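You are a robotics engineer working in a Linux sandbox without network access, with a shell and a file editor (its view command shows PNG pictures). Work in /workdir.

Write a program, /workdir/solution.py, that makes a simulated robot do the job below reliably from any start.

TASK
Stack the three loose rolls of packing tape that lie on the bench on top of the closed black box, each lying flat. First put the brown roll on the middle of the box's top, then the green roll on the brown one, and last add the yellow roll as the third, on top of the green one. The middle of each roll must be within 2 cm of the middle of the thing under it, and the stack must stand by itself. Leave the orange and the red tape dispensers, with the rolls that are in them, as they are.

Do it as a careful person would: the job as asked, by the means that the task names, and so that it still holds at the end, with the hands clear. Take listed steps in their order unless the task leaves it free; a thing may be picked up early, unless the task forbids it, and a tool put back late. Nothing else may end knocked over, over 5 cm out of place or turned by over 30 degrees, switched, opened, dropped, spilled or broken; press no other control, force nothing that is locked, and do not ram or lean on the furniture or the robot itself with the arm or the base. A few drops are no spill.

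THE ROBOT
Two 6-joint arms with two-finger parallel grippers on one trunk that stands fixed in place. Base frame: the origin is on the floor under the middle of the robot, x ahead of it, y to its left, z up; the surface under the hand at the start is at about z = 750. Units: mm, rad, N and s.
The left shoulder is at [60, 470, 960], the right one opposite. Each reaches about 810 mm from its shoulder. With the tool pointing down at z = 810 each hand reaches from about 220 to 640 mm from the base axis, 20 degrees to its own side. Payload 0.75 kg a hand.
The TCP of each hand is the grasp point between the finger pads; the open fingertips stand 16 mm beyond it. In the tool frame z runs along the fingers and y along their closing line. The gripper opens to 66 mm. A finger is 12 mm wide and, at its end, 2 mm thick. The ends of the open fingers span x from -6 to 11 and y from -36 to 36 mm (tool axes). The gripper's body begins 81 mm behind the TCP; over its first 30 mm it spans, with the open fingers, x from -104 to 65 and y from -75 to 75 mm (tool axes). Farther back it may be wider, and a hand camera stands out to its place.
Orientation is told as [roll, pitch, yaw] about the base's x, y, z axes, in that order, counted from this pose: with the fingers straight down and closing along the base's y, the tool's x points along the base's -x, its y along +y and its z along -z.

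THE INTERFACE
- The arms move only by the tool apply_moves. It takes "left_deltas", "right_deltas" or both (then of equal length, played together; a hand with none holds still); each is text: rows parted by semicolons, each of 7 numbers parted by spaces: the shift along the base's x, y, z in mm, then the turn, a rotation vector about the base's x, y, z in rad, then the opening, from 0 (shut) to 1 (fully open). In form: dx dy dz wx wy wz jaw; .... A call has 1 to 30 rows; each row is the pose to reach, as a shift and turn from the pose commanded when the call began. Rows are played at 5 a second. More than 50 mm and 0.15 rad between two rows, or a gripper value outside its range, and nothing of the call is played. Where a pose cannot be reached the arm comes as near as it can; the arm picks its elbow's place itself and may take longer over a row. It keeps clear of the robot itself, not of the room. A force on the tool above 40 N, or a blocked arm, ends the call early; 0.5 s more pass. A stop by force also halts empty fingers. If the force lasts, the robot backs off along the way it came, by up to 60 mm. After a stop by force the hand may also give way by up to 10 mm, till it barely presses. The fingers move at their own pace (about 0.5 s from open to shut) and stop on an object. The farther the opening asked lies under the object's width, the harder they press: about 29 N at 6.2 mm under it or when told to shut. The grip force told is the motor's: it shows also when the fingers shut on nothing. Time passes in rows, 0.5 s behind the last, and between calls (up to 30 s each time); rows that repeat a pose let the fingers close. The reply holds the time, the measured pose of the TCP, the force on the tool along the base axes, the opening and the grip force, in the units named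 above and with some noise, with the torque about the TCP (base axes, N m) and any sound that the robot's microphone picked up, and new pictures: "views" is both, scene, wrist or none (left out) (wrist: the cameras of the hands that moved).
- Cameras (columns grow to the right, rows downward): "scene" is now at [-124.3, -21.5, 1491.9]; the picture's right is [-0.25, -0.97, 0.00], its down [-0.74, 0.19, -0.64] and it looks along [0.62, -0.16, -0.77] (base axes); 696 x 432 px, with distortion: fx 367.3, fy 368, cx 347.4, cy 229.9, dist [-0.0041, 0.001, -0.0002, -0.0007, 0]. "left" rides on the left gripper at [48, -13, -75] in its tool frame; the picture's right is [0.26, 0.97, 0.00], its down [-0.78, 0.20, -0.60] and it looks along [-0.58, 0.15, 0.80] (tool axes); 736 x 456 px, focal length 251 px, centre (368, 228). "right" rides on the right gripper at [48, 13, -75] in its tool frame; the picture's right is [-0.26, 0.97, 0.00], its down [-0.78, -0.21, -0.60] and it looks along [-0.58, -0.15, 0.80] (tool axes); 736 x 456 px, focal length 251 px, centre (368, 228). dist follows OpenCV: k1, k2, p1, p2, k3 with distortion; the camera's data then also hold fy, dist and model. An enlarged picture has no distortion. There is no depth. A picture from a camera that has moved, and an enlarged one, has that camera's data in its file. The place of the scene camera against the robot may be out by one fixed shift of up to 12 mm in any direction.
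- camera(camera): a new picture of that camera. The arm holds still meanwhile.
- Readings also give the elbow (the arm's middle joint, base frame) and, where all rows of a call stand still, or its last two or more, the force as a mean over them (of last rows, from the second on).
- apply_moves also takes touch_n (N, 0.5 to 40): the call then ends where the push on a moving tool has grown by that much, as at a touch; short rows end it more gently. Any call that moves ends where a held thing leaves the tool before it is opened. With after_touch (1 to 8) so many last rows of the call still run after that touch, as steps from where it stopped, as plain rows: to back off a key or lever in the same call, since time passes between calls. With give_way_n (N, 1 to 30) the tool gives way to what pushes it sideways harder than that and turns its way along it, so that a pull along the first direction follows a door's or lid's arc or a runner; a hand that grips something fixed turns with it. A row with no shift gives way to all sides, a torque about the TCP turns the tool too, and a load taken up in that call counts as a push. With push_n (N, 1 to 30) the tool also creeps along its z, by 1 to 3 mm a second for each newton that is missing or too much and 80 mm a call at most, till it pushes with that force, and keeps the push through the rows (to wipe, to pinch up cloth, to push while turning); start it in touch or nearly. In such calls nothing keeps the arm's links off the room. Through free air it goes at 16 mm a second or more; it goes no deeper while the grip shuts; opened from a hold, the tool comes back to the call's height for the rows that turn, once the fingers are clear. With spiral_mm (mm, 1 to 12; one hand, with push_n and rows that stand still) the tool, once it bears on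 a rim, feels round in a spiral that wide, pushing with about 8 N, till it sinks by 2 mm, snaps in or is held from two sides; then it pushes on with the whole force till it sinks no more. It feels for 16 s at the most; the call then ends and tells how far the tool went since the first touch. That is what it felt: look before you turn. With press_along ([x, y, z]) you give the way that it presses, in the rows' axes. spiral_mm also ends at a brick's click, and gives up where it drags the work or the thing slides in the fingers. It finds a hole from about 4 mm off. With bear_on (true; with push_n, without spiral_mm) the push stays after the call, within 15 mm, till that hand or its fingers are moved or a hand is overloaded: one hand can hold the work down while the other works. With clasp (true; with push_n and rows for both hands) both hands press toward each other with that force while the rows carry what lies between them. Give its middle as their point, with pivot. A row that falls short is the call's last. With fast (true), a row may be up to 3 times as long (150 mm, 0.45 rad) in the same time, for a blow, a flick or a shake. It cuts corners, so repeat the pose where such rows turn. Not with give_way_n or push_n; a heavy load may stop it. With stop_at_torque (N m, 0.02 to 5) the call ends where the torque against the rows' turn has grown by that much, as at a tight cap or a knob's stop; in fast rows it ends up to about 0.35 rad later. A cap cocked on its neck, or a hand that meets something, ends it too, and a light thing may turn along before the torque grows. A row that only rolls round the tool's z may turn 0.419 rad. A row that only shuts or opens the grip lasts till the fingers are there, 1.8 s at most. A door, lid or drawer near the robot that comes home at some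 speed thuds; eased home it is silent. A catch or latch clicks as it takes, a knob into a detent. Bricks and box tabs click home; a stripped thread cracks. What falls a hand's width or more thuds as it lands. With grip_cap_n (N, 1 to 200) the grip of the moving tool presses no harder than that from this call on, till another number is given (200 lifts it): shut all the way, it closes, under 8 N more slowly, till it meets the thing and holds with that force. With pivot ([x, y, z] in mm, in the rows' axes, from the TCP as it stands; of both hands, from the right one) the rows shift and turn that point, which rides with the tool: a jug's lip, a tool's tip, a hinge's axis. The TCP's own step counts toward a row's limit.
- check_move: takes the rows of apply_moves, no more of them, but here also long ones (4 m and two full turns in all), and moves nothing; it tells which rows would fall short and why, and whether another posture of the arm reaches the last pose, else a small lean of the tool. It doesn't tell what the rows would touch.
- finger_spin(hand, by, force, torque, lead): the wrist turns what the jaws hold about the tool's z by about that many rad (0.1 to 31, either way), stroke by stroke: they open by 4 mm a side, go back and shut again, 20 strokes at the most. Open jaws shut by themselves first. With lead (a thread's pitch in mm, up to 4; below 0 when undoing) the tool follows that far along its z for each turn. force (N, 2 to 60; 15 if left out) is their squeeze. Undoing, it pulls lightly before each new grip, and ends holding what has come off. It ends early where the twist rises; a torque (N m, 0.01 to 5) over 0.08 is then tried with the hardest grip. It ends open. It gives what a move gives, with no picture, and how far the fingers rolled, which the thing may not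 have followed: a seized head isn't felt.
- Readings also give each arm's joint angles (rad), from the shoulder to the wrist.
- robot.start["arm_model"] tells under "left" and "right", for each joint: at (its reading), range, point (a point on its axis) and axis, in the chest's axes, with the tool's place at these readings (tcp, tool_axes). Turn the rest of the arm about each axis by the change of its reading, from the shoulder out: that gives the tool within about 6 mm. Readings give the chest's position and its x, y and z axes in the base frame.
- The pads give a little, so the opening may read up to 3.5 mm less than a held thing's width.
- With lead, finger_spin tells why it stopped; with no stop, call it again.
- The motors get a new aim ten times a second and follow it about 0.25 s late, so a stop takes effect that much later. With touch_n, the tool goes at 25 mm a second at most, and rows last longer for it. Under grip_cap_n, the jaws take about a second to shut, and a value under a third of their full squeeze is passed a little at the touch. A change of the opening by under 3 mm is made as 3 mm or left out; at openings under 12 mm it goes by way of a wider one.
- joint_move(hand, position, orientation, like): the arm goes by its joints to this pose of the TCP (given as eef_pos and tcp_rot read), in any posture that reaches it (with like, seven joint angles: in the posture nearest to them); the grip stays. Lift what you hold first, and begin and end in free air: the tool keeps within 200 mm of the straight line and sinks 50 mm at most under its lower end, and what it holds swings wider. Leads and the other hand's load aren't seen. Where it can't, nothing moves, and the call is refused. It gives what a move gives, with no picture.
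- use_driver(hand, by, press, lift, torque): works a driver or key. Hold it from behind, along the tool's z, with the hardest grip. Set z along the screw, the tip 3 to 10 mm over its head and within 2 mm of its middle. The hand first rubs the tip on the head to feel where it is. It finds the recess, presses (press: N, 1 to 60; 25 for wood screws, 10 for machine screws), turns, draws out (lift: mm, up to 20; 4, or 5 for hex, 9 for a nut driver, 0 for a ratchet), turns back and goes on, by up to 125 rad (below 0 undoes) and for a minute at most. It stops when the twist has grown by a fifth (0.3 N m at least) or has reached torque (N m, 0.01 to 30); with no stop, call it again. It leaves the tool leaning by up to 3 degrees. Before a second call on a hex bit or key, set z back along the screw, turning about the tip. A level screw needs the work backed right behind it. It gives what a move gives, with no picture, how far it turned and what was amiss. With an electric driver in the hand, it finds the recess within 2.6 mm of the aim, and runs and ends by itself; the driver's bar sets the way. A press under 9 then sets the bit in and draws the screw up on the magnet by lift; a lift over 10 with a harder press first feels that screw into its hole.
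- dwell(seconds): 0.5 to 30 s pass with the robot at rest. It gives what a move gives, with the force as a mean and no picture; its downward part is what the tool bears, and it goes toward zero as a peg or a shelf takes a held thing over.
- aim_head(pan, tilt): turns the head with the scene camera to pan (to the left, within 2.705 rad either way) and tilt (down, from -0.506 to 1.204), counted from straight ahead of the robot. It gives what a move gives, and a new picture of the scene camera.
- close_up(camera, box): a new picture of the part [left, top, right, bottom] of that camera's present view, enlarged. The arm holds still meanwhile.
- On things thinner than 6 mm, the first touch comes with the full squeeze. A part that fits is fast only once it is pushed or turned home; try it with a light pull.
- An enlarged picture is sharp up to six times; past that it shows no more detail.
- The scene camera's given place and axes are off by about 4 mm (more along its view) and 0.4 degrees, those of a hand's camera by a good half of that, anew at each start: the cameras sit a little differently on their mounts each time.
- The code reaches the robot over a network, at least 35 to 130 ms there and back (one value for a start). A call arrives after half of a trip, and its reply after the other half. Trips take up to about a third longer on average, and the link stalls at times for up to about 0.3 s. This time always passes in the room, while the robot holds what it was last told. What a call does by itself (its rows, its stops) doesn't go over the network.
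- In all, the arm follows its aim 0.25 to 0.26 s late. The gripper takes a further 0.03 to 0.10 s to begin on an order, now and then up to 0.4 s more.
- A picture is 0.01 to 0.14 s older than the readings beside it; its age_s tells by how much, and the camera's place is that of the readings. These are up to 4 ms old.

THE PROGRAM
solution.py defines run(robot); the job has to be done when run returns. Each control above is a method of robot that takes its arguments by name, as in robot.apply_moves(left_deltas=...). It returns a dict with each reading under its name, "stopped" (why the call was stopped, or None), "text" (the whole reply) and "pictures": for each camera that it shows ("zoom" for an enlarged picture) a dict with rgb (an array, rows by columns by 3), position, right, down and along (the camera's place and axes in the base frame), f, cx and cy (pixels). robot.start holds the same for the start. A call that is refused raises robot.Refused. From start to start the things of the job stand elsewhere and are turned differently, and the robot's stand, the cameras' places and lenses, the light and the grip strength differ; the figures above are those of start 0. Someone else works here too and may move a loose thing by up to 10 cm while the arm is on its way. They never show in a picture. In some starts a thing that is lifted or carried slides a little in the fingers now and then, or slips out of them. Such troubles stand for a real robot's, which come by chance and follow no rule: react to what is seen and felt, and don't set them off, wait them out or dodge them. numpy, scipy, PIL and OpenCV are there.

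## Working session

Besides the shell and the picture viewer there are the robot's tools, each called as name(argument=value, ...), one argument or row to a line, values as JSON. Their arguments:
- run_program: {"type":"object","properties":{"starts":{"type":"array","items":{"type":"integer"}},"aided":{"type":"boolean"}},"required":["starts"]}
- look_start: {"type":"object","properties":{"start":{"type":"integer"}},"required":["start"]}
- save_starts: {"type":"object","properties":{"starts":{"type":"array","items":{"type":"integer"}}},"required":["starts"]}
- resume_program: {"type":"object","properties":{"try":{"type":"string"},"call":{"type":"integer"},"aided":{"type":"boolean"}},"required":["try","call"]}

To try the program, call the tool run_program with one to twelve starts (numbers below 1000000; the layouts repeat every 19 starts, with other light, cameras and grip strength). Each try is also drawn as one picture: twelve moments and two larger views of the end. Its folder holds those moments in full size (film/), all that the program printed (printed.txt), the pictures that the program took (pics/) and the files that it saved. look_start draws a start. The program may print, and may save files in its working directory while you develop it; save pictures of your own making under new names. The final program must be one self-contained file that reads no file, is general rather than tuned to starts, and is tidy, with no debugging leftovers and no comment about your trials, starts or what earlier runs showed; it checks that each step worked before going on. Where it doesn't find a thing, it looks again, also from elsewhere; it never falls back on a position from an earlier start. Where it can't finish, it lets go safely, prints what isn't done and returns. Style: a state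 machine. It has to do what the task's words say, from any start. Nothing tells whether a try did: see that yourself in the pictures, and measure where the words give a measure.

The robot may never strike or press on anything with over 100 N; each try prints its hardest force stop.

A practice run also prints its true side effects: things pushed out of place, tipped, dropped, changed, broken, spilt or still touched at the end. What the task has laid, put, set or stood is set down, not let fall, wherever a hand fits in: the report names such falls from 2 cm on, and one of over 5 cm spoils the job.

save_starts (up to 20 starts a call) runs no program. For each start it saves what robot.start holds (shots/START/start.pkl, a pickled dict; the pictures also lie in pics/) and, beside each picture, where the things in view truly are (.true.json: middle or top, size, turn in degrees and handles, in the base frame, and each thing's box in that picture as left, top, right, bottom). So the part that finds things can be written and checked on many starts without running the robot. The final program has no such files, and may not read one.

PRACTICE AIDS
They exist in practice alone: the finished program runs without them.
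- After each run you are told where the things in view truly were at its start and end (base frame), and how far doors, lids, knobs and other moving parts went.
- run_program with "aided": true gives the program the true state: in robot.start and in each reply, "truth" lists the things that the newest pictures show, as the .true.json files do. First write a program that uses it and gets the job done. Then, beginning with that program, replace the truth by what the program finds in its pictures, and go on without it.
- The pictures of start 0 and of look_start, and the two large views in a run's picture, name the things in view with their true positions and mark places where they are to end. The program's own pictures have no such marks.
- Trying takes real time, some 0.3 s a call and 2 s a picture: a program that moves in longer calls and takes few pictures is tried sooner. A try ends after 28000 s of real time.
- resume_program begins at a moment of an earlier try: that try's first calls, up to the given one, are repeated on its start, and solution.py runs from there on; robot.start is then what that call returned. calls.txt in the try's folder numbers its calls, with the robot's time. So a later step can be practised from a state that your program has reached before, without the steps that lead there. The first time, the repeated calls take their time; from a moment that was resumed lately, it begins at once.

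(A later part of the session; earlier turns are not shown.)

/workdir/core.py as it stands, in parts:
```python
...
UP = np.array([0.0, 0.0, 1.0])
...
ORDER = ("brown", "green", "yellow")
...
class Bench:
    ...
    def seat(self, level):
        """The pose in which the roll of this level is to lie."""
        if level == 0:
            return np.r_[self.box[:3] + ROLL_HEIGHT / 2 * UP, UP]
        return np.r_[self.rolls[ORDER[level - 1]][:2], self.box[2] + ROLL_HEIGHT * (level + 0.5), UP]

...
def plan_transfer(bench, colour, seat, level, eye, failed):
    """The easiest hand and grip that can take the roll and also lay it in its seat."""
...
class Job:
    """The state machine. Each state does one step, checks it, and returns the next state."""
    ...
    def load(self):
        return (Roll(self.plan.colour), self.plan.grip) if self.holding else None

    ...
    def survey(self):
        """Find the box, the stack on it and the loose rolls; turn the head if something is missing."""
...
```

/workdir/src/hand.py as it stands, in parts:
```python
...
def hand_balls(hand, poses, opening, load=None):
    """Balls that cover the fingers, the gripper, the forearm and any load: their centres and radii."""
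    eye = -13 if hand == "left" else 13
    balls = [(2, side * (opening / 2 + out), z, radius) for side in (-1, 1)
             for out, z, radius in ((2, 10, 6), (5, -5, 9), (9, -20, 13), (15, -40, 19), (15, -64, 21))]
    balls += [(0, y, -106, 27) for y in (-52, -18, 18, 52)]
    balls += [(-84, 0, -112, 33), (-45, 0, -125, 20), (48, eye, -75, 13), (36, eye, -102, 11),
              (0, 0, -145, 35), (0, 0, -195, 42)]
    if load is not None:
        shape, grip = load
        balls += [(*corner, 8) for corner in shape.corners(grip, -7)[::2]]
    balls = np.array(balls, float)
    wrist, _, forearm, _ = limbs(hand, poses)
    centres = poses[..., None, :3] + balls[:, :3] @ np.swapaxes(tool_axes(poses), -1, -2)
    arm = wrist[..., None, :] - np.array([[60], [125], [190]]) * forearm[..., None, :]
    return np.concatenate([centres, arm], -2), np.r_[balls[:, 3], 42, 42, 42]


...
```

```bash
        if roll is None or np.linalg.norm((roll - surveyed)[:3]) > 35:
            return self.retry(f"the {plan.colour} roll is not where it was")
        for _ in range(4):
            plan.pick = pose_for(arm.hand, plan.grip, roll, plan.pick)
            ready = backed_off(plan.pick, READY_BACK)
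            off = (ready - arm.pose)[:3] @ tool_axes(ready)
            if np.hypot(*off[:2]) < 7 and off[2] < 12:
                self.shift = (roll - surveyed)[:3]
                return self.take
            arm.correct(backed_off(ready, max(-off[2], 0)), stride=20.0)
            roll = self.sight_roll(roll, 5, 0.04)
            if roll is None:
                return self.retry(f"the {plan.colour} roll is not where it was")
        self.failed.append(plan.pick)
        return self.retry(f"the hand did not come to rest over the {plan.colour} roll")

    def take(self):
        """Lower the fingers astride the wall, see that they are, and shut them."""
        arm, plan = self.arm, self.plan
        roll = roll_in(plan.pick, plan.grip)
        for _ in range(3):
            arm.correct(backed_off(plan.pick, min(READY_BACK - 10, np.linalg.norm((plan.pick - arm.pose)[:3]))),
                        plan.pick, stride=12.0, touch_n=14)
            roll = self.sight_roll(roll, 4, 0.04)
            if roll is None:
                break
            plan.pick = pose_for(arm.hand, plan.grip, roll, arm.pose)
            off = (plan.pick - arm.pose)[:3] @ tool_axes(plan.pick)
            if np.hypot(*off[:2]) > 13:
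                break
            if off[2] < 6:
                arm.set_jaw(0)
                if not self.fingers_full():
                    break
                plan.grip = grip_on(arm.pose, roll)
                self.holding = True
                self.laid.discard(plan.colour)
                return self.lift
        self.failed.append(plan.pick)
        arm.set_jaw(GRIP_OPENING)
        arm.move([within_reach(arm.hand, raised(backed_off(arm.pose, 60), RISE_LAG))], stride=20.0)
        return self.retry(f"the fingers did not get hold of the {plan.colour} roll")

    def lift(self):
        """Raise the roll off what it lay on, and see how it sits in the fingers."""
        self.arm.rise(25)
        if not self.fingers_full():
            return self.lost_roll
        self.check_grip()
        self.bench.rolls.pop(self.plan.colour)
        return self.carry

    def carry(self):
        """Bring the roll to hover over its seat."""
        arm, plan = self.arm, self.plan
        poses = pose_for(arm.hand, plan.grip, plan.seat, arm.pose, SPINS)
        costs = place_costs(self.bench, arm.hand, plan.colour, poses, plan.seat, self.head.view.position)
        if costs.min() > 60 and plan.level is not None:
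            plan.seat, plan.level = self.bench.free_spots(arm.pose, None)[0], None
            return self.carry
        goal = poses[np.argmin(costs + 0.1 * (poses[:, 5] - arm.pose[5]) ** 2)]
        goal = shifted(goal, self.shift * [0.5, 0.5, 1] + HOVER_GAP * UP)
        arrived = arm.move(route(self.bench, arm, goal, self.load, 40), stride=28.0)
        if not self.fingers_full():
            return self.lost_roll
        if not arrived:
            arm.rise(30)
            return self.retry(f"the hand was stopped while carrying the {plan.colour} roll")
        return self.align

    def align(self):
        """Centre and level the hovering roll over its seat, by the scene camera."""
        self.check_grip()
        for attempt in range(4):
            roll, view = self.sight_load(4)
            if attempt == 0 and not self.seat_is_there(view):
                return self.retry("the stack is not where it was")
            goal = self.aim_load(roll, 9)
            if apart(goal, self.arm.pose) < AIM_TOLERANCE and np.hypot(*(goal - self.arm.pose)[3:5]) < 0.06:
                break
            self.arm.correct(goal, stride=10.0)
            if not self.fingers_full():
                return self.lost_roll
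        self.hover = roll
        return self.lower

    def lower(self):
        """Lower the roll until the hand no longer follows its command, and see that it rests in its seat."""
        arm = self.arm
        goal = self.aim_load(self.hover, -3)
        free_lag = max(arm.lag, SINK_LAG)
        arm.correct(raised(goal, arm.lag - free_lag), stride=5.0)
        for _ in range(6):
            if not self.fingers_full():
                return self.lost_roll
            if arm.lag > free_lag + 5:
                roll, _ = self.sight_load(3)
                if roll is None or roll[2] < self.plan.seat[2] + 6 or arm.lag > free_lag + 14:
                    break
            arm.move([raised(arm.command, -5)], stride=5.0)
        else:
            arm.rise(40)
            return self.retry(f"the {self.plan.colour} roll did not come to rest on its seat")
        if roll is not None and roll[2] > self.plan.seat[2] + 14:
            arm.rise(30)
            return self.retry(f"the {self.plan.colour} roll was held up above its seat")
        return self.release

    def release(self):
        """Open the fingers and draw them straight up out of the roll."""
        self.arm.set_jaw(RELEASE_OPENING)
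        self.holding = False
        self.bench.rolls[self.plan.colour] = self.plan.seat
        if self.plan.level is not None:
            self.laid.add(self.plan.colour)
        self.arm.rise(55)
        return self.clear_view

    def lost_roll(self):
        """The roll has left the fingers: get clear of it and let it come to rest."""
        self.holding = False
        self.arm.set_jaw(RELEASE_OPENING)
        self.arm.rise(60)
        self.robot.dwell(seconds=2.0)
        return self.retry(f"the {self.plan.colour} roll slipped out of the fingers")

    def finish(self):
        offsets = [apart(self.bench.rolls[colour], self.bench.seat(level)) for level, colour in enumerate(ORDER)]
        print("done; off the middle by " + ", ".join(f"{c} {o:.0f} mm" for c, o in zip(ORDER, offsets)))

    def give_up(self):
        stacked = self.bench.stacked if self.bench else 0
        print(f"not done: {self.trouble}; still to be stacked: {', '.join(ORDER[stacked:]) or 'none'}")


def run(robot):
    Job(robot).run()
EOF
cat > src/dev.py <<'EOF'


# ---- DEV
import pickle as _pk, time as _tm
_LOG=[]; _NOTE=open('notes.txt','w'); _ST={'s':''}
np.set_printoptions(suppress=True,linewidth=200,precision=2)
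def _note(*a): print(*a,file=_NOTE,flush=True)
class _Spy:
    def __init__(s,r): s.r=r; s.start=r.start; s.Refused=r.Refused
    def __getattr__(s,n):
        def f(**k):
            r=getattr(s.r,n)(**k); _LOG.append((n,_ST['s'],k,r))
            if r.get('truth'): _ST['T']=r['truth']
            if n=='apply_moves':
                h='left' if 'left_deltas' in k else 'right'
                _note(f" {len(_LOG)} move {h[0]} t{r['time_s']}",np.round(r[h+'_eef_pos']),'F',np.round(r[h+'_ft_force']),'o',r[h+'_opening'],(r['stopped'] or '')[:110],*[l[:90] for l in r['text'].split('\n') if 'reach' in l or 'sound' in l or 'heard' in l])
            return r
        return f
_measure=measure
def measure(view,shape,guess,spread,least=0.4,tries=2000):
    pose,score=fit(view,shape,guess,spread,tries); ok=shape.looks_right(view,pose)
    T=[t for t in _ST.get('T',[]) if t['name']==('tape box' if shape.colour=='black' else 'tape roll')]
    tx=''
    if T:
        c=[np.array(t['centre'])+(50*UP if shape.colour=='black' else 0) for t in T]; i=np.argmin([np.linalg.norm(x-pose[:3]) for x in c]); tx=f"err {np.round(pose[:3]-c[i],1)} true {c[i]} tilt {T[i]['tilt']}"
    _note(f"   {len(_LOG)} see {shape.colour}{'*' if getattr(shape,'covered',0) else ''} {'cam' if view.focal[0]==251 else 'scn'} {np.round(pose[:3],1)} {pose[3:5]} d{np.linalg.norm((pose-guess)[:3]):.0f} s{score:.2f} {'' if ok else 'NOTRIGHT'} {'' if score>=least else 'LOW'} {tx}")
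    return pose if score>=least and ok else None
def _wrap(n):
    f=getattr(Job,n)
    def g(self):
        _ST['s']=n; t=_tm.process_time(); _note(n.upper(), *([self.plan.hand,'cost %.1f'%self.plan.cost,'grip',self.plan.grip,'pick',self.plan.pick] if n=='approach' else []))
        if _HOOK: _HOOK(self,n)
        r=f(self); t=_tm.process_time()-t
        if t>4: _note('   cpu',round(t,1))
        return r
    setattr(Job,n,g)
_HOOK=None
for _n in 'clear_view survey choose approach take lift carry align lower release lost_roll finish give_up'.split(): _wrap(_n)
def run(robot):
    try: Job(_Spy(robot)).run()
    finally: _pk.dump((robot.start,_LOG),open('log.pkl','wb'))
EOF
cat > build.sh <<'EOF'
#!/bin/bash
cd /workdir; cat src/head.py src/vision.py src/hand.py src/world.py src/job.py > core.py
if [ "$1" = final ]; then cp core.py solution.py; else cat core.py src/dev.py $1 > solution.py; fi
python3 -m py_compile solution.py
EOF
chmod +x build.sh; ./build.sh
cat > t4.py <<'EOF'
import pickle,glob,time
from core import *
from mont import mont
np.set_printoptions(suppress=True,linewidth=200,precision=2)
ims=[]
for d in ['runs/003_start17','runs/003_start8']:
    s,L=pickle.load(open(d+'/log.pkl','rb')); last=None; seen=0
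    for n,tag,kw,r in L:
        if n=='apply_moves': last=(r,'left' if 'left_deltas' in kw else 'right')
        if tag=='down' and n=='close_up':
            h=last[1]; R=type('R',(),{'start':last[0]}); a=Arm(R,h); v=View(r['pictures']['zoom']); im=r['pictures']['zoom']['rgb'].copy()
            for c,q in zip(*hand_balls(h,a.pose,a.opening)): cv2.circle(im,[int(x) for x in v.project(c)],int(q*v.scale(c)),(255,0,0),1)
            ims.append(im)
mont(ims,'pics/a.png',3,480)
EOF
python3 t4.py
```

```text
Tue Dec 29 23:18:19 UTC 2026
.:
an1.py
mont.py
pics
runs
sheet.py
shots
solution.py
src
start0
t1.py
t2.py
t3.py
tri.py

src:
aided.py
head.py
vision.py
```

View /workdir/pics/a.png

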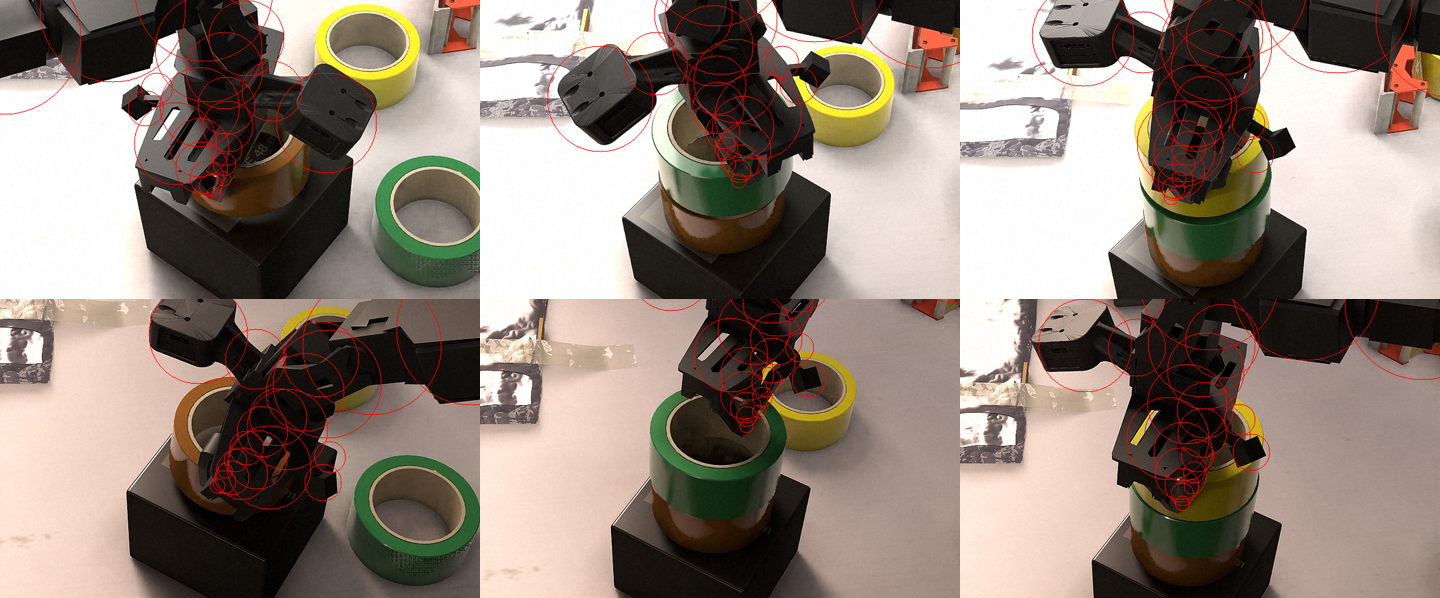

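```bash
cd /workdir; sed -i 's/(48, eye, -75, 13), (36, eye, -102, 11)/(56, eye, -82, 17), (36, eye, -102, 11)/' src/hand.py; ./build.sh
cat > t5.py <<'EOF'
# offline smoke test: survey + plan on start pictures (close_up faked by cropping)
import pickle,json,time,sys
from core import *
np.set_printoptions(suppress=True,linewidth=200,precision=2)
class Fake:
    class Refused(Exception): pass
    def __init__(s,d): s.start=d
    def aim_head(s,**k): return s.start
    def close_up(s,camera,box):
        p=dict(s.start['pictures']['scene']); l,t,r,b=box; k=696/(r-l)
        p['rgb']=cv2.resize(p['rgb'][t:b,l:r],None,fx=k,fy=k,interpolation=cv2.INTER_CUBIC); p['f']*=k; p['fy']*=k; p['cx']=(p['cx']-l)*k; p['cy']=(p['cy']-t)*k
        return {'pictures':{'zoom':p}}
for s in map(int,sys.argv[1:]):
    j=Job(Fake(pickle.load(open(f'shots/{s}/start.pkl','rb')))); t=time.time(); j.survey(); t1=time.time()
    T=[x for x in json.load(open(f'shots/{s}/pics/000_scene.true.json'))['things'] if x['name'] in('tape roll','tape box')]
    b=j.bench
    if b is None: print(s,'NO BOX'); continue
    print(s,'box',(b.box[:3]-T[1]['centre']-50*UP).round(),*[(b.rolls[c][:3]-T[i]['centre']).round() if c in b.rolls else 'MISSING' for c,i in zip(ORDER,(0,2,3))],round(t1-t,1),end=' ')
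    for k,c in enumerate(ORDER):
        if c not in b.rolls: break
        p=plan_transfer(b,c,b.seat(k),k,j.head.view.position,[]); print('|',p.hand[0],'%.1f'%p.cost,'lean %.0f'%np.degrees(np.arcsin(-p.grip[3])),end=' '); b.rolls[c]=b.seat(k)
    print(round(time.time()-t1,1))
EOF
python3 t5.py $(seq 0 18)
```

```text
0 box [ 3.  5. -5.] [  46. -546.   40.] [ 1.  6. -1.] [ 3.  5. -5.] 8.5 | r 7.4 lean -22 | r 2.6 lean 0 | r 2.6 lean 0 0.6
1 box [-3. -7. -5.] MISSING [-7. -6. -0.] [  2. -10. -10.] 9.3 0.0
2 box [-5.  8.  8.] [-8.  8. 12.] [-7.  8. 13.] [ -10. -156.   38.] 4.8 | l 2.7 lean 0 | r 2.7 lean 12 | r 11.2 lean 45 0.6
3 box [14. -6. -8.] [ 130. -567.   24.] [13. -5. -1.] MISSING 16.3 | r 7.6 lean 12 | r 2.6 lean 0 0.4
4 box [ 3. -3. -7.] [475. 400.  23.] [ 2. -3. -4.] MISSING 13.0 | l 6340.0 lean -45 | r 2.7 lean 0 0.4
5 box [-1.  2. -8.] [-1.  2. -6.] [-1.  1. -8.] MISSING 5.6 | l 3.3 lean 22 | r 2.6 lean 0 0.4
6 box [14.  5. -2.] [14.  5. -1.] MISSING MISSING 7.9 | l 2.8 lean 12 0.2
7 box [ 6.  0. -2.] MISSING [4. 1. 2.] MISSING 20.4 0.0
8 box [  4.   2. -11.] [131. 547.  16.] [ 3.  3. -6.] MISSING 18.7 | l 4.8 lean 33 | r 2.6 lean 0 0.5
9 box [  3.  -4. -12.] MISSING MISSING MISSING 30.7 0.0
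10 box [-0.  3.  7.] [  40. -531.   38.] [3. 1. 3.] MISSING 14.1 | r 5.5 lean -12 | r 2.6 lean 0 0.5
11 box [ 6. 12.  6.] [275. 153.  28.] [ 6. 11.  7.] MISSING 14.0 | l 6.0 lean 45 | r 3.4 lean 22 0.6
12 box [ 2. -7. -6.] MISSING MISSING MISSING 29.2 0.0
13 box [17. -6.  1.] [ 362. -767.   32.] [16. -7.  3.] MISSING 20.0 | r 15.1 lean 45 | r 2.6 lean 0 0.4
14 box [-7. -0.  5.] MISSING MISSING MISSING 26.2 0.0
15 box [12.  5. -9.] MISSING MISSING MISSING 27.7 0.0
16 box [-0.  0. -7.] MISSING MISSING MISSING 30.5 0.0
17 box [-1. -2. -3.] [431. 433.  22.] [-4. -2.  3.] [ 120. -223.   36.] 10.5 | l 3766.4 lean -45 | r 2.8 lean 0 | r 11.1 lean 45 0.7
18 box [-3. 13.  5.] MISSING [-0. 11.  1.] MISSING 23.2 0.0
```

run_program(
  starts=[1,10],
  aided=true,
)

```text
start 1: the program ran to its end; ended at 93 s after 69 calls; force stops 0; side effects: none; picture: runs/005_start1/film.png
truly, at the start (base frame, mm): tape roll middle [340.0, 140.0, 774.0], turned -90.0 degrees; tape box middle [315.0, -56.0, 800.0], turned 158.0 degrees; tape roll middle [330.0, -230.0, 774.0], turned -90.0 degrees; tape roll middle [530.0, -200.0, 774.0], turned -90.0 degrees; tape dispenser middle [376.0, -377.0, 783.0], turned 89.0 degrees; tape dispenser middle [631.0, -374.0, 783.0], turned -63.0 degrees; green tape roll middle [410.0, -401.0, 784.0], turned to -0.0 degrees (shut 0.0, open 360.0); used tape strip middle [643.0, 96.0, 768.0], its own corners [[663.0, -29.0, 750.0], [658.0, 222.0, 791.0], [620.0, 221.0, 777.0], [625.0, -30.0, 750.0]], 100% lying open; anti-slip strip pack middle [242.0, -415.0, 757.0], turned -89.0 degrees; yellow tape roll middle [592.0, -367.0, 784.0], turned to -0.0 degrees (shut 0.0, open 360.0)
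truly, at the end (base frame, mm): tape roll middle [322.0, -57.0, 874.0], turned -52.0 degrees; tape box middle [315.0, -56.0, 800.0], turned 158.0 degrees; tape roll middle [324.0, -56.0, 922.0], turned -83.0 degrees; tape roll middle [325.0, -55.0, 970.0], turned -63.0 degrees; tape dispenser middle [376.0, -377.0, 783.0], turned 89.0 degrees; tape dispenser middle [631.0, -374.0, 783.0], turned -63.0 degrees; green tape roll middle [410.0, -401.0, 784.0], turned to -0.0 degrees (shut 0.0, open 360.0); anti-slip strip pack middle [242.0, -415.0, 757.0], turned -89.0 degrees; shoe box middle [412.0, -607.0, 790.0], turned -90.0 degrees; stretch film roll middle [475.0, -619.0, 776.0], turned -120.0 degrees; yellow tape roll middle [592.0, -367.0, 784.0], turned to -0.0 degrees (shut 0.0, open 360.0)
truly, parts that move: green tape roll turns from 0 (shut) to 360 (open) degrees: -0 at the start, -0 to -0 on the way, -0 at the end; yellow tape roll turns from 0 (shut) to 360 (open) degrees: -0 at the start, -0 to -0 on the way, -0 at the end; tare key slides from 0 (shut) to 3 (open) mm: -0 at the start, -0 to -0 on the way, -0 at the end; scale power key slides from 0 (shut) to 3 (open) mm: -0 at the start, -0 to -0 on the way, -0 at the end; printer power key slides from 0 (shut) to 3 (open) mm: -0 at the start, -0 to -0 on the way, -0 at the end
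taking the brown roll with the left hand
taking the green roll with the right hand
taking the yellow roll with the right hand
done; off the middle by brown 6 mm, green 2 mm, yellow 2 mm

start 10: the program ran to its end; ended at 126 s after 90 calls; force stops 0; side effects: none; picture: runs/005_start10/film.png
truly, at the start (base frame, mm): tape roll middle [390.0, 140.0, 774.0], turned -90.0 degrees; tape box middle [369.0, -79.0, 800.0], turned -175.0 degrees; tape roll middle [380.0, -230.0, 774.0], turned -90.0 degrees; tape roll middle [580.0, -200.0, 774.0], turned -90.0 degrees; tape dispenser middle [403.0, -417.0, 783.0], turned 3.0 degrees; tape dispenser middle [724.0, -585.0, 783.0], turned -142.0 degrees; green tape roll middle [381.0, -452.0, 784.0], turned to -0.0 degrees (shut 0.0, open 360.0); anti-slip strip pack middle [292.0, -415.0, 757.0], turned -89.0 degrees; used tape strip middle [693.0, 96.0, 768.0], its own corners [[713.0, -29.0, 750.0], [708.0, 222.0, 791.0], [670.0, 221.0, 777.0], [675.0, -30.0, 750.0]], 100% lying open
truly, at the end (base frame, mm): tape roll middle [376.0, -79.0, 874.0], turned -51.0 degrees; tape box middle [369.0, -79.0, 800.0], turned -175.0 degrees; tape roll middle [378.0, -79.0, 922.0], turned -132.0 degrees; tape roll middle [379.0, -79.0, 970.0], turned -46.0 degrees; tape dispenser middle [403.0, -417.0, 783.0], turned 3.0 degrees; tape dispenser middle [724.0, -585.0, 783.0], turned -142.0 degrees; green tape roll middle [381.0, -452.0, 784.0], turned to -0.0 degrees (shut 0.0, open 360.0); anti-slip strip pack middle [292.0, -415.0, 757.0], turned -89.0 degrees; shoe box middle [462.0, -607.0, 790.0], turned -90.0 degrees; stretch film roll middle [525.0, -619.0, 776.0], turned -120.0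 degrees
truly, parts that move: green tape roll turns from 0 (shut) to 360 (open) degrees: -0 at the start, -0 to -0 on the way, -0 at the end; yellow tape roll turns from 0 (shut) to 360 (open) degrees: -0 at the start, -0 to -0 on the way, -0 at the end; scale power key slides from 0 (shut) to 3 (open) mm: -0 at the start, -0 to -0 on the way, -0 at the end; tare key slides from 0 (shut) to 3 (open) mm: -0 at the start, -0 to -0 on the way, -0 at the end; printer power key slides from 0 (shut) to 3 (open) mm: -0 at the start, -0 to -0 on the way, -0 at the end
taking the brown roll with the left hand
taking the green roll with the right hand
taking the yellow roll with the right hand
the fingers did not get hold of the yellow roll; looking again
taking the yellow roll with the right hand
done; off the middle by brown 6 mm, green 2 mm, yellow 2 mm
```

```bash
cd /workdir; cut -c1-190 runs/005_start10/notes.txt | head -n 135
```

```text
CLEAR_VIEW
 1 move l t3.2 [ 306.  399. 1066.] F [12. -5.  4.] o 66.1 
 2 move r t5.6 [ 304. -461. 1063.] F [13.  1.  5.] o 66.1 
SURVEY
   5 see black scn [368.8 -76.3 856.4] [0.09] d1 s0.81   err [-0.2  2.7  6.4] true [369. -79. 850.] tilt 0
   5 see yellow scn [ 383.9 -129.4  975. ] [ 0.08 -0.03] d2 s0.22  LOW err [  3.9 100.6 201. ] true [ 380. -230.  774.] tilt 0
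   6 see brown scn [387.6 142.2 785.3] [0. 0.] d5 s0.66   err [-2.4  2.2 11.3] true [390. 140. 774.] tilt 0
   7 see green scn [ 376.2 -226.5  785.1] [0.01 0.  ] d3 s0.72   err [-3.8  3.5 11.1] true [ 380. -230.  774.] tilt 0
   8 see yellow scn [ 576.4 -197.5  784.8] [0. 0.] d3 s0.76   err [-3.6  2.5 10.8] true [ 580. -200.  774.] tilt 0
CHOOSE
APPROACH left cost 4.3 grip [  6.44 -44.75   6.06  -0.54   0.    -0.84] pick [432.04 147.9  793.8   -0.57  -0.1   -1.4 ]
 9 move l t15.0 [420. 206. 884.] F [2. 0. 6.] o 44.1 
   10 see brown cam [394.4 140.8 768.4] [-0.04 -0.02] d18 s0.70   err [ 4.4  0.8 -5.6] true [390. 140. 774.] tilt 0
 11 move l t17.1 [429. 175. 820.] F [-10.   6.   5.] o 44.1 
   12 see brown cam [390.8 140.5 769.2] [-0.04 -0.03] d4 s0.57   err [ 0.8  0.5 -4.8] true [390. 140. 774.] tilt 0
TAKE
 13 move l t20.4 [435. 147. 779.] F [-9.  7.  6.] o 44.1 
   14 see brown cam [388.9 139.3 768.6] [-0.05 -0.03] d2 s0.63   err [-1.1 -0.7 -5.4] true [390. 140. 774.] tilt 0
 15 move l t22.1 [435. 145. 780.] F [-2.  2.  5.] o 15.7 
LIFT
 16 move l t23.5 [427. 149. 802.] F [  0.  -2. -11.] o 15.7 
   17 see brown cam [383.7 148.8 794.7] [ 0.01 -0.03] d6 s0.45   err [-1.3 -1.2 -4.3] true [385. 150. 799.] tilt 3
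CARRY
 18 move l t27.8 [400. -48. 887.] F [ 2. -3.  5.] o 14.8 
ALIGN
   19 see brown cam [367.1 -77.  880.2] [-0.01  0.07] d2 s0.50   err [ -8.9 -10.    4.2] true [376. -67. 876.] tilt 2
   20 see brown scn [368.5 -62.8 892.1] [0.01 0.02] d14 s0.72   err [-7.5  4.2 16.1] true [376. -67. 876.] tilt 2
   20 see black scn [368.7 -76.2 857.2] [0.09] d1 s0.76   err [-0.3  2.8  7.2] true [369. -79. 850.] tilt 0
 21 move l t30.0 [402. -57. 886.] F [-11.  19.   2.] o 14.8 
   22 see brown scn [373.4 -73.1 885.8] [0.01 0.01] d5 s0.75   err [-4.6  3.9 11.8] true [378. -77. 874.] tilt 0
LOWER
 23 move l t31.9 [402. -61. 885.] F [-2.  8. 10.] o 14.8 
   24 see brown scn [373.5 -76.5 884.5] [0.   0.01] d1 s0.75   err [-3.5  3.5 11.5] true [377. -80. 873.] tilt 0
RELEASE
 25 move l t33.5 [400. -63. 880.] F [-0.  2.  8.] o 37.7 
 26 move l t35.1 [398. -61. 922.] F [-1.  1. -9.] o 38.0 
CLEAR_VIEW
 27 move l t39.7 [ 301.  400. 1058.] F [10. -5.  7.] o 38.0 
SURVEY
   29 see black scn [367.6 -75.8 859. ] [0.09] d1 s0.66   err [-1.4  3.2  9. ] true [369. -79. 850.] tilt 0
   29 see yellow scn [ 381.3 -128.8  976.8] [ 0.08 -0.03] d3 s0.21  LOW err [  5.3 -49.8 102.8] true [376. -79. 874.] tilt 0
   29 see brown scn [373.5 -76.1 883.9] [0. 0.] d1 s0.86   err [-2.5  2.9  9.9] true [376. -79. 874.] tilt 0
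   30 see green scn [ 376.1 -226.4  785.3] [0.01 0.  ] d2 s0.72   err [-3.9  3.6 11.3] true [ 380. -230.  774.] tilt 0
   31 see yellow scn [ 575.9 -197.4  785.2] [0. 0.] d2 s0.76   err [-4.1  2.6 11.2] true [ 580. -200.  774.] tilt 0
CHOOSE
APPROACH right cost 2.9 grip [ 2.5  45.75  4.   -0.    0.   -1.  ] pick [ 412.79 -253.89  789.09   -0.      0.01    0.87]
 32 move r t45.8 [ 415. -253.  895.] F [2. 1. 6.] o 44.1 
   33 see green cam [ 377.9 -228.2  773.4] [-0.01 -0.  ] d12 s0.72   err [-2.1  1.8 -0.6] true [ 380. -230.  774.] tilt 0
 34 move r t47.9 [ 413. -256.  828.] F [4. 1. 6.] o 44.1 
   35 see green cam [ 376.9 -228.6  773. ] [-0.01 -0.  ] d1 s0.69   err [-3.1  1.4 -1. ] true [ 380. -230.  774.] tilt 0
TAKE
 36 move r t51.2 [ 413. -257.  776.] F [3. 2. 6.] o 44.1 
   37 see green cam [ 376.4 -228.4  773.1] [-0.01 -0.02] d1 s0.55   err [-3.6  1.6 -0.9] true [ 380. -230.  774.] tilt 0
 38 move r t52.9 [ 412. -257.  775.] F [2. 1. 7.] o 14.5 
LIFT
 39 move r t54.3 [ 404. -261.  800.] F [  5.   4. -11.] o 14.5 
   40 see green cam [ 367.  -231.1  799.7] [ 0.02 -0.04] d2 s0.48   err [-4.   1.9 -0.3] true [ 371. -233.  800.] tilt 2
CARRY
 41 move r t59.0 [ 384. -122.  936.] F [4. 3. 5.] o 14.2 
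ALIGN
   42 see green cam [374.1 -76.  931.7] [0.01 0.02] d3 s0.59   err [-4.9  4.   0.7] true [379. -80. 931.] tilt 2
   43 see green scn [374.  -76.7 942.4] [0.02 0.04] d3 s0.74   err [-4.   3.3 11.4] true [378. -80. 931.] tilt 2
   43 see brown* scn [373.2 -76.2 884.1] [0. 0.] d0 s0.68   err [-2.8  2.8 10.1] true [376. -79. 874.] tilt 0
LOWER
 44 move r t61.7 [ 384. -122.  923.] F [ 8. 10. 18.] o 14.2 
 45 move r t62.7 [ 384. -122.  923.] F [ 6.  6. 22.] o 14.2 
   46 see green scn [373.5 -75.9 932.8] [ 0.   -0.01] d2 s0.70   err [-4.5  3.1 11.8] true [378. -79. 921.] tilt 1
RELEASE
 47 move r t65.2 [ 384. -122.  924.] F [ 1. -1.  0.] o 38.0 
 48 move r t67.0 [ 384. -122.  973.] F [-1. -2. -8.] o 38.0 
CLEAR_VIEW
 49 move r t71.0 [ 300. -459. 1053.] F [12.  2.  7.] o 38.0 
SURVEY
   51 see black scn [367.8 -75.8 858.8] [0.09] d1 s0.64   err [-1.2  3.2  8.8] true [369. -79. 850.] tilt 0
   51 see yellow scn [ 390.5 -132.1  974.3] [ 0.05 -0.04] d9 s0.22  LOW err [ 12.5 -53.1  52.3] true [378. -79. 922.] tilt 0
   51 see green scn [374.6 -75.7 932.6] [0.01 0.  ] d4 s0.83   err [-3.4  3.3 10.6] true [378. -79. 922.] tilt 0
   51 see brown* scn [372.8 -76.1 884.8] [-0. -0.] d2 s0.60   err [-3.2  2.9 10.8] true [376. -79. 874.] tilt 0
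   52 see yellow scn [ 575.9 -197.5  785.2] [0. 0.] d2 s0.72   err [-4.1  2.5 11.2] true [ 580. -200.  774.] tilt 0
CHOOSE
APPROACH right cost 3.3 grip [ 3.42 44.7   4.34 -0.21  0.   -0.98] pick [ 578.42 -242.16  790.23   -0.     -0.21    0.  ]
 53 move r t76.9 [ 558. -242.  892.] F [4. 1. 7.] o 44.1 
   54 see yellow cam [ 577.9 -195.6  774.3] [-0.   -0.01] d11 s0.70   err [-2.1  4.4  0.3] true [ 580. -200.  774.] tilt 0
 55 move r t79.0 [ 566. -239.  829.] F [5. 3. 6.] o 44.1 
   56 see yellow cam [ 577.  -196.   773.4] [-0.   -0.01] d1 s0.69   err [-3.   4.  -0.6] true [ 580. -200.  774.] tilt 0
TAKE
 57 move r t80.9 [ 566. -243.  810.] F [ 2.  0. -3.] o 44.1 stopped in row 2 (right hand): the force on the tool changed by as much as was asked; the commanded pose now l
   58 see yellow cam [ 576.6 -195.9  773.8] [-0.   -0.01] d1 s0.66   err [-3.4  4.1 -0.2] true [ 580. -200.  774.] tilt 0
 59 move r t82.6 [ 571. -242.  816.] F [8. 3. 0.] o 44.1 stopped in row 2 (right hand): the force on the tool changed by as much as was asked; the commanded pose now l
   60 see yellow cam [ 577.  -195.9  773.6] [-0.   -0.01] d0 s0.66   err [-3.   4.1 -0.4] true [ 580. -200.  774.] tilt 0
 61 move r t85.2 [ 572. -241.  795.] F [ 9.  5. -4.] o 44.1 stopped in row 5 (right hand): the force on the tool changed by as much as was asked; the commanded pose now l
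   62 see yellow cam [ 576.5 -196.3  773.6] [-0.   -0.01] d1 s0.62   err [-3.5  3.7 -0.4] true [ 580. -200.  774.] tilt 0
 63 move r t86.7 [ 572. -241.  795.] F [ 9.  5. -3.] o 44.1 
 64 move r t88.3 [ 559. -243.  855.] F [ 8.  3. -7.] o 44.1 
CLEAR_VIEW
 65 move r t92.3 [ 306. -457. 1067.] F [11.  1.  8.] o 44.1 
SURVEY
   67 see black scn [367.7 -75.8 858.9] [0.09] d2 s0.64   err [-1.3  3.2  8.9] true [369. -79. 850.] tilt 0
   67 see yellow scn [ 391.9 -132.9  975. ] [ 0.02 -0.03] d7 s0.20  LOW err [ 13.9 -53.9  53. ] true [378. -79. 922.] tilt 0
   67 see green scn [374.5 -75.7 932.7] [0.01 0.  ] d4 s0.83   err [-3.5  3.3 10.7] true [378. -79. 922.] tilt 0
   67 see brown* scn [372.7 -76.  885. ] [-0. -0.] d2 s0.61   err [-3.3  3.  11. ] true [376. -79. 874.] tilt 0
   68 see yellow scn [ 576.1 -197.5  785. ] [0. 0.] d1 s0.72   err [-3.9  2.5 11. ] true [ 580. -200.  774.] tilt 0
CHOOSE
APPROACH right cost 3.4 grip [ 3.42 44.7   4.34 -0.21  0.   -0.98] pick [ 563.19 -240.35  790.08   -0.07   -0.19   -0.35]
 69 move r t98.2 [ 545. -230.  901.] F [5. 2. 6.] o 44.1 
   70 see yellow cam [ 578.8 -194.1  774.3] [ 0.   -0.01] d11 s0.73   err [-1.2  5.9  0.3] true [ 580. -200.  774.] tilt 0
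 71 move r t100.2 [ 554. -232.  831.] F [-1.  0.  6.] o 44.1 
   72 see yellow cam [ 577.6 -194.4  774. ] [ 0.   -0.01] d1 s0.65   err [-2.4  5.6  0. ] true [ 580. -200.  774.] tilt 0
TAKE
 73 move r t103.4 [ 557. -240.  780.] F [-5. -4. -2.] o 44.1 stopped in row 5 (right hand): the force on the tool changed by as much as was asked; the commanded pose now l
   74 see yellow cam [ 577.  -195.   773.7] [-0.   -0.01] d1 s0.56   err [-3.   5.  -0.3] true [ 580. -200.  774.] tilt 0
 75 move r t105.6 [ 558. -240.  780.] F [4. 2. 1.] o 13.6 
LIFT
 76 move r t106.8 [ 553. -243.  802.] F [ -3.  -1. -10.] o 13.6 
   77 see yellow cam [ 568.2 -199.1  797.3] [-0.03 -0.04] d6 s0.48   err [-2.8  4.9  0.3] true [ 571. -204.  797.] tilt 2
CARRY
 78 move r t111.8 [ 399. -116.  980.] F [16. 17.  2.] o 13.6 
ALIGN
   79 see yellow cam [381.5 -73.7 973.7] [0.03 0.01] d0 s0.61   err [-4.5  3.3  0.7] true [386. -77. 973.] tilt 2
   80 see yellow scn [381.5 -73.6 984.7] [0.03 0.03] d4 s0.77   err [-4.5  3.4 11.7] true [386. -77. 973.] tilt 2
   80 see green* scn [373.8 -75.7 932.9] [0.01 0.  ] d1 s0.63   err [-4.2  3.3 10.9] true [378. -79. 922.] tilt 0
 81 move r t113.8 [ 393. -119.  984.] F [16. 17.  2.] o 13.6 
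   82 see yellow scn [375.4 -76.3 988.8] [-0.  0.] d0 s0.75   err [-4.6  2.7 11.8] true [380. -79. 977.] tilt 0
LOWER
 83 move r t116.0 [ 392. -119.  976.] F [10. 10. 11.] o 13.6 
 84 move r t117.1 [ 393. -118.  975.] F [ 7.  6. 11.] o 13.6 
   85 see yellow scn [375.9 -75.9 981.7] [-0.   -0.03] d1 s0.75   err [-4.1  3.1 10.7] true [380. -79. 971.] tilt 2
RELEASE
 86 move r t119.6 [ 392. -118.  976.] F [2. 3. 2.] o 38.6 
 87 move r t121.4 [ 396. -115. 1045.] F [ -9. -10.  -8.] o 38.6 
CLEAR_VIEW
 88 move r t125.2 [ 309. -458. 1068.] F [12.  1.  7.] o 38.6 
SURVEY
   90 see black scn [367.8 -75.8 858.7] [0.09] d1 s0.62   err [-1.2  3.2  8.7] true [369. -79. 850.] tilt 0
   90 see yellow scn [376.9 -75.6 979.3] [ 0. -0.] d1 s0.83   err [-2.1  3.4  9.3] true [379. -79. 970.] tilt 0
   90 see green* scn [375.  -75.9 931.9] [ 0. -0.] d2 s0.67   err [-3.   3.1  9.9] true [378. -79. 922.] tilt 0
```

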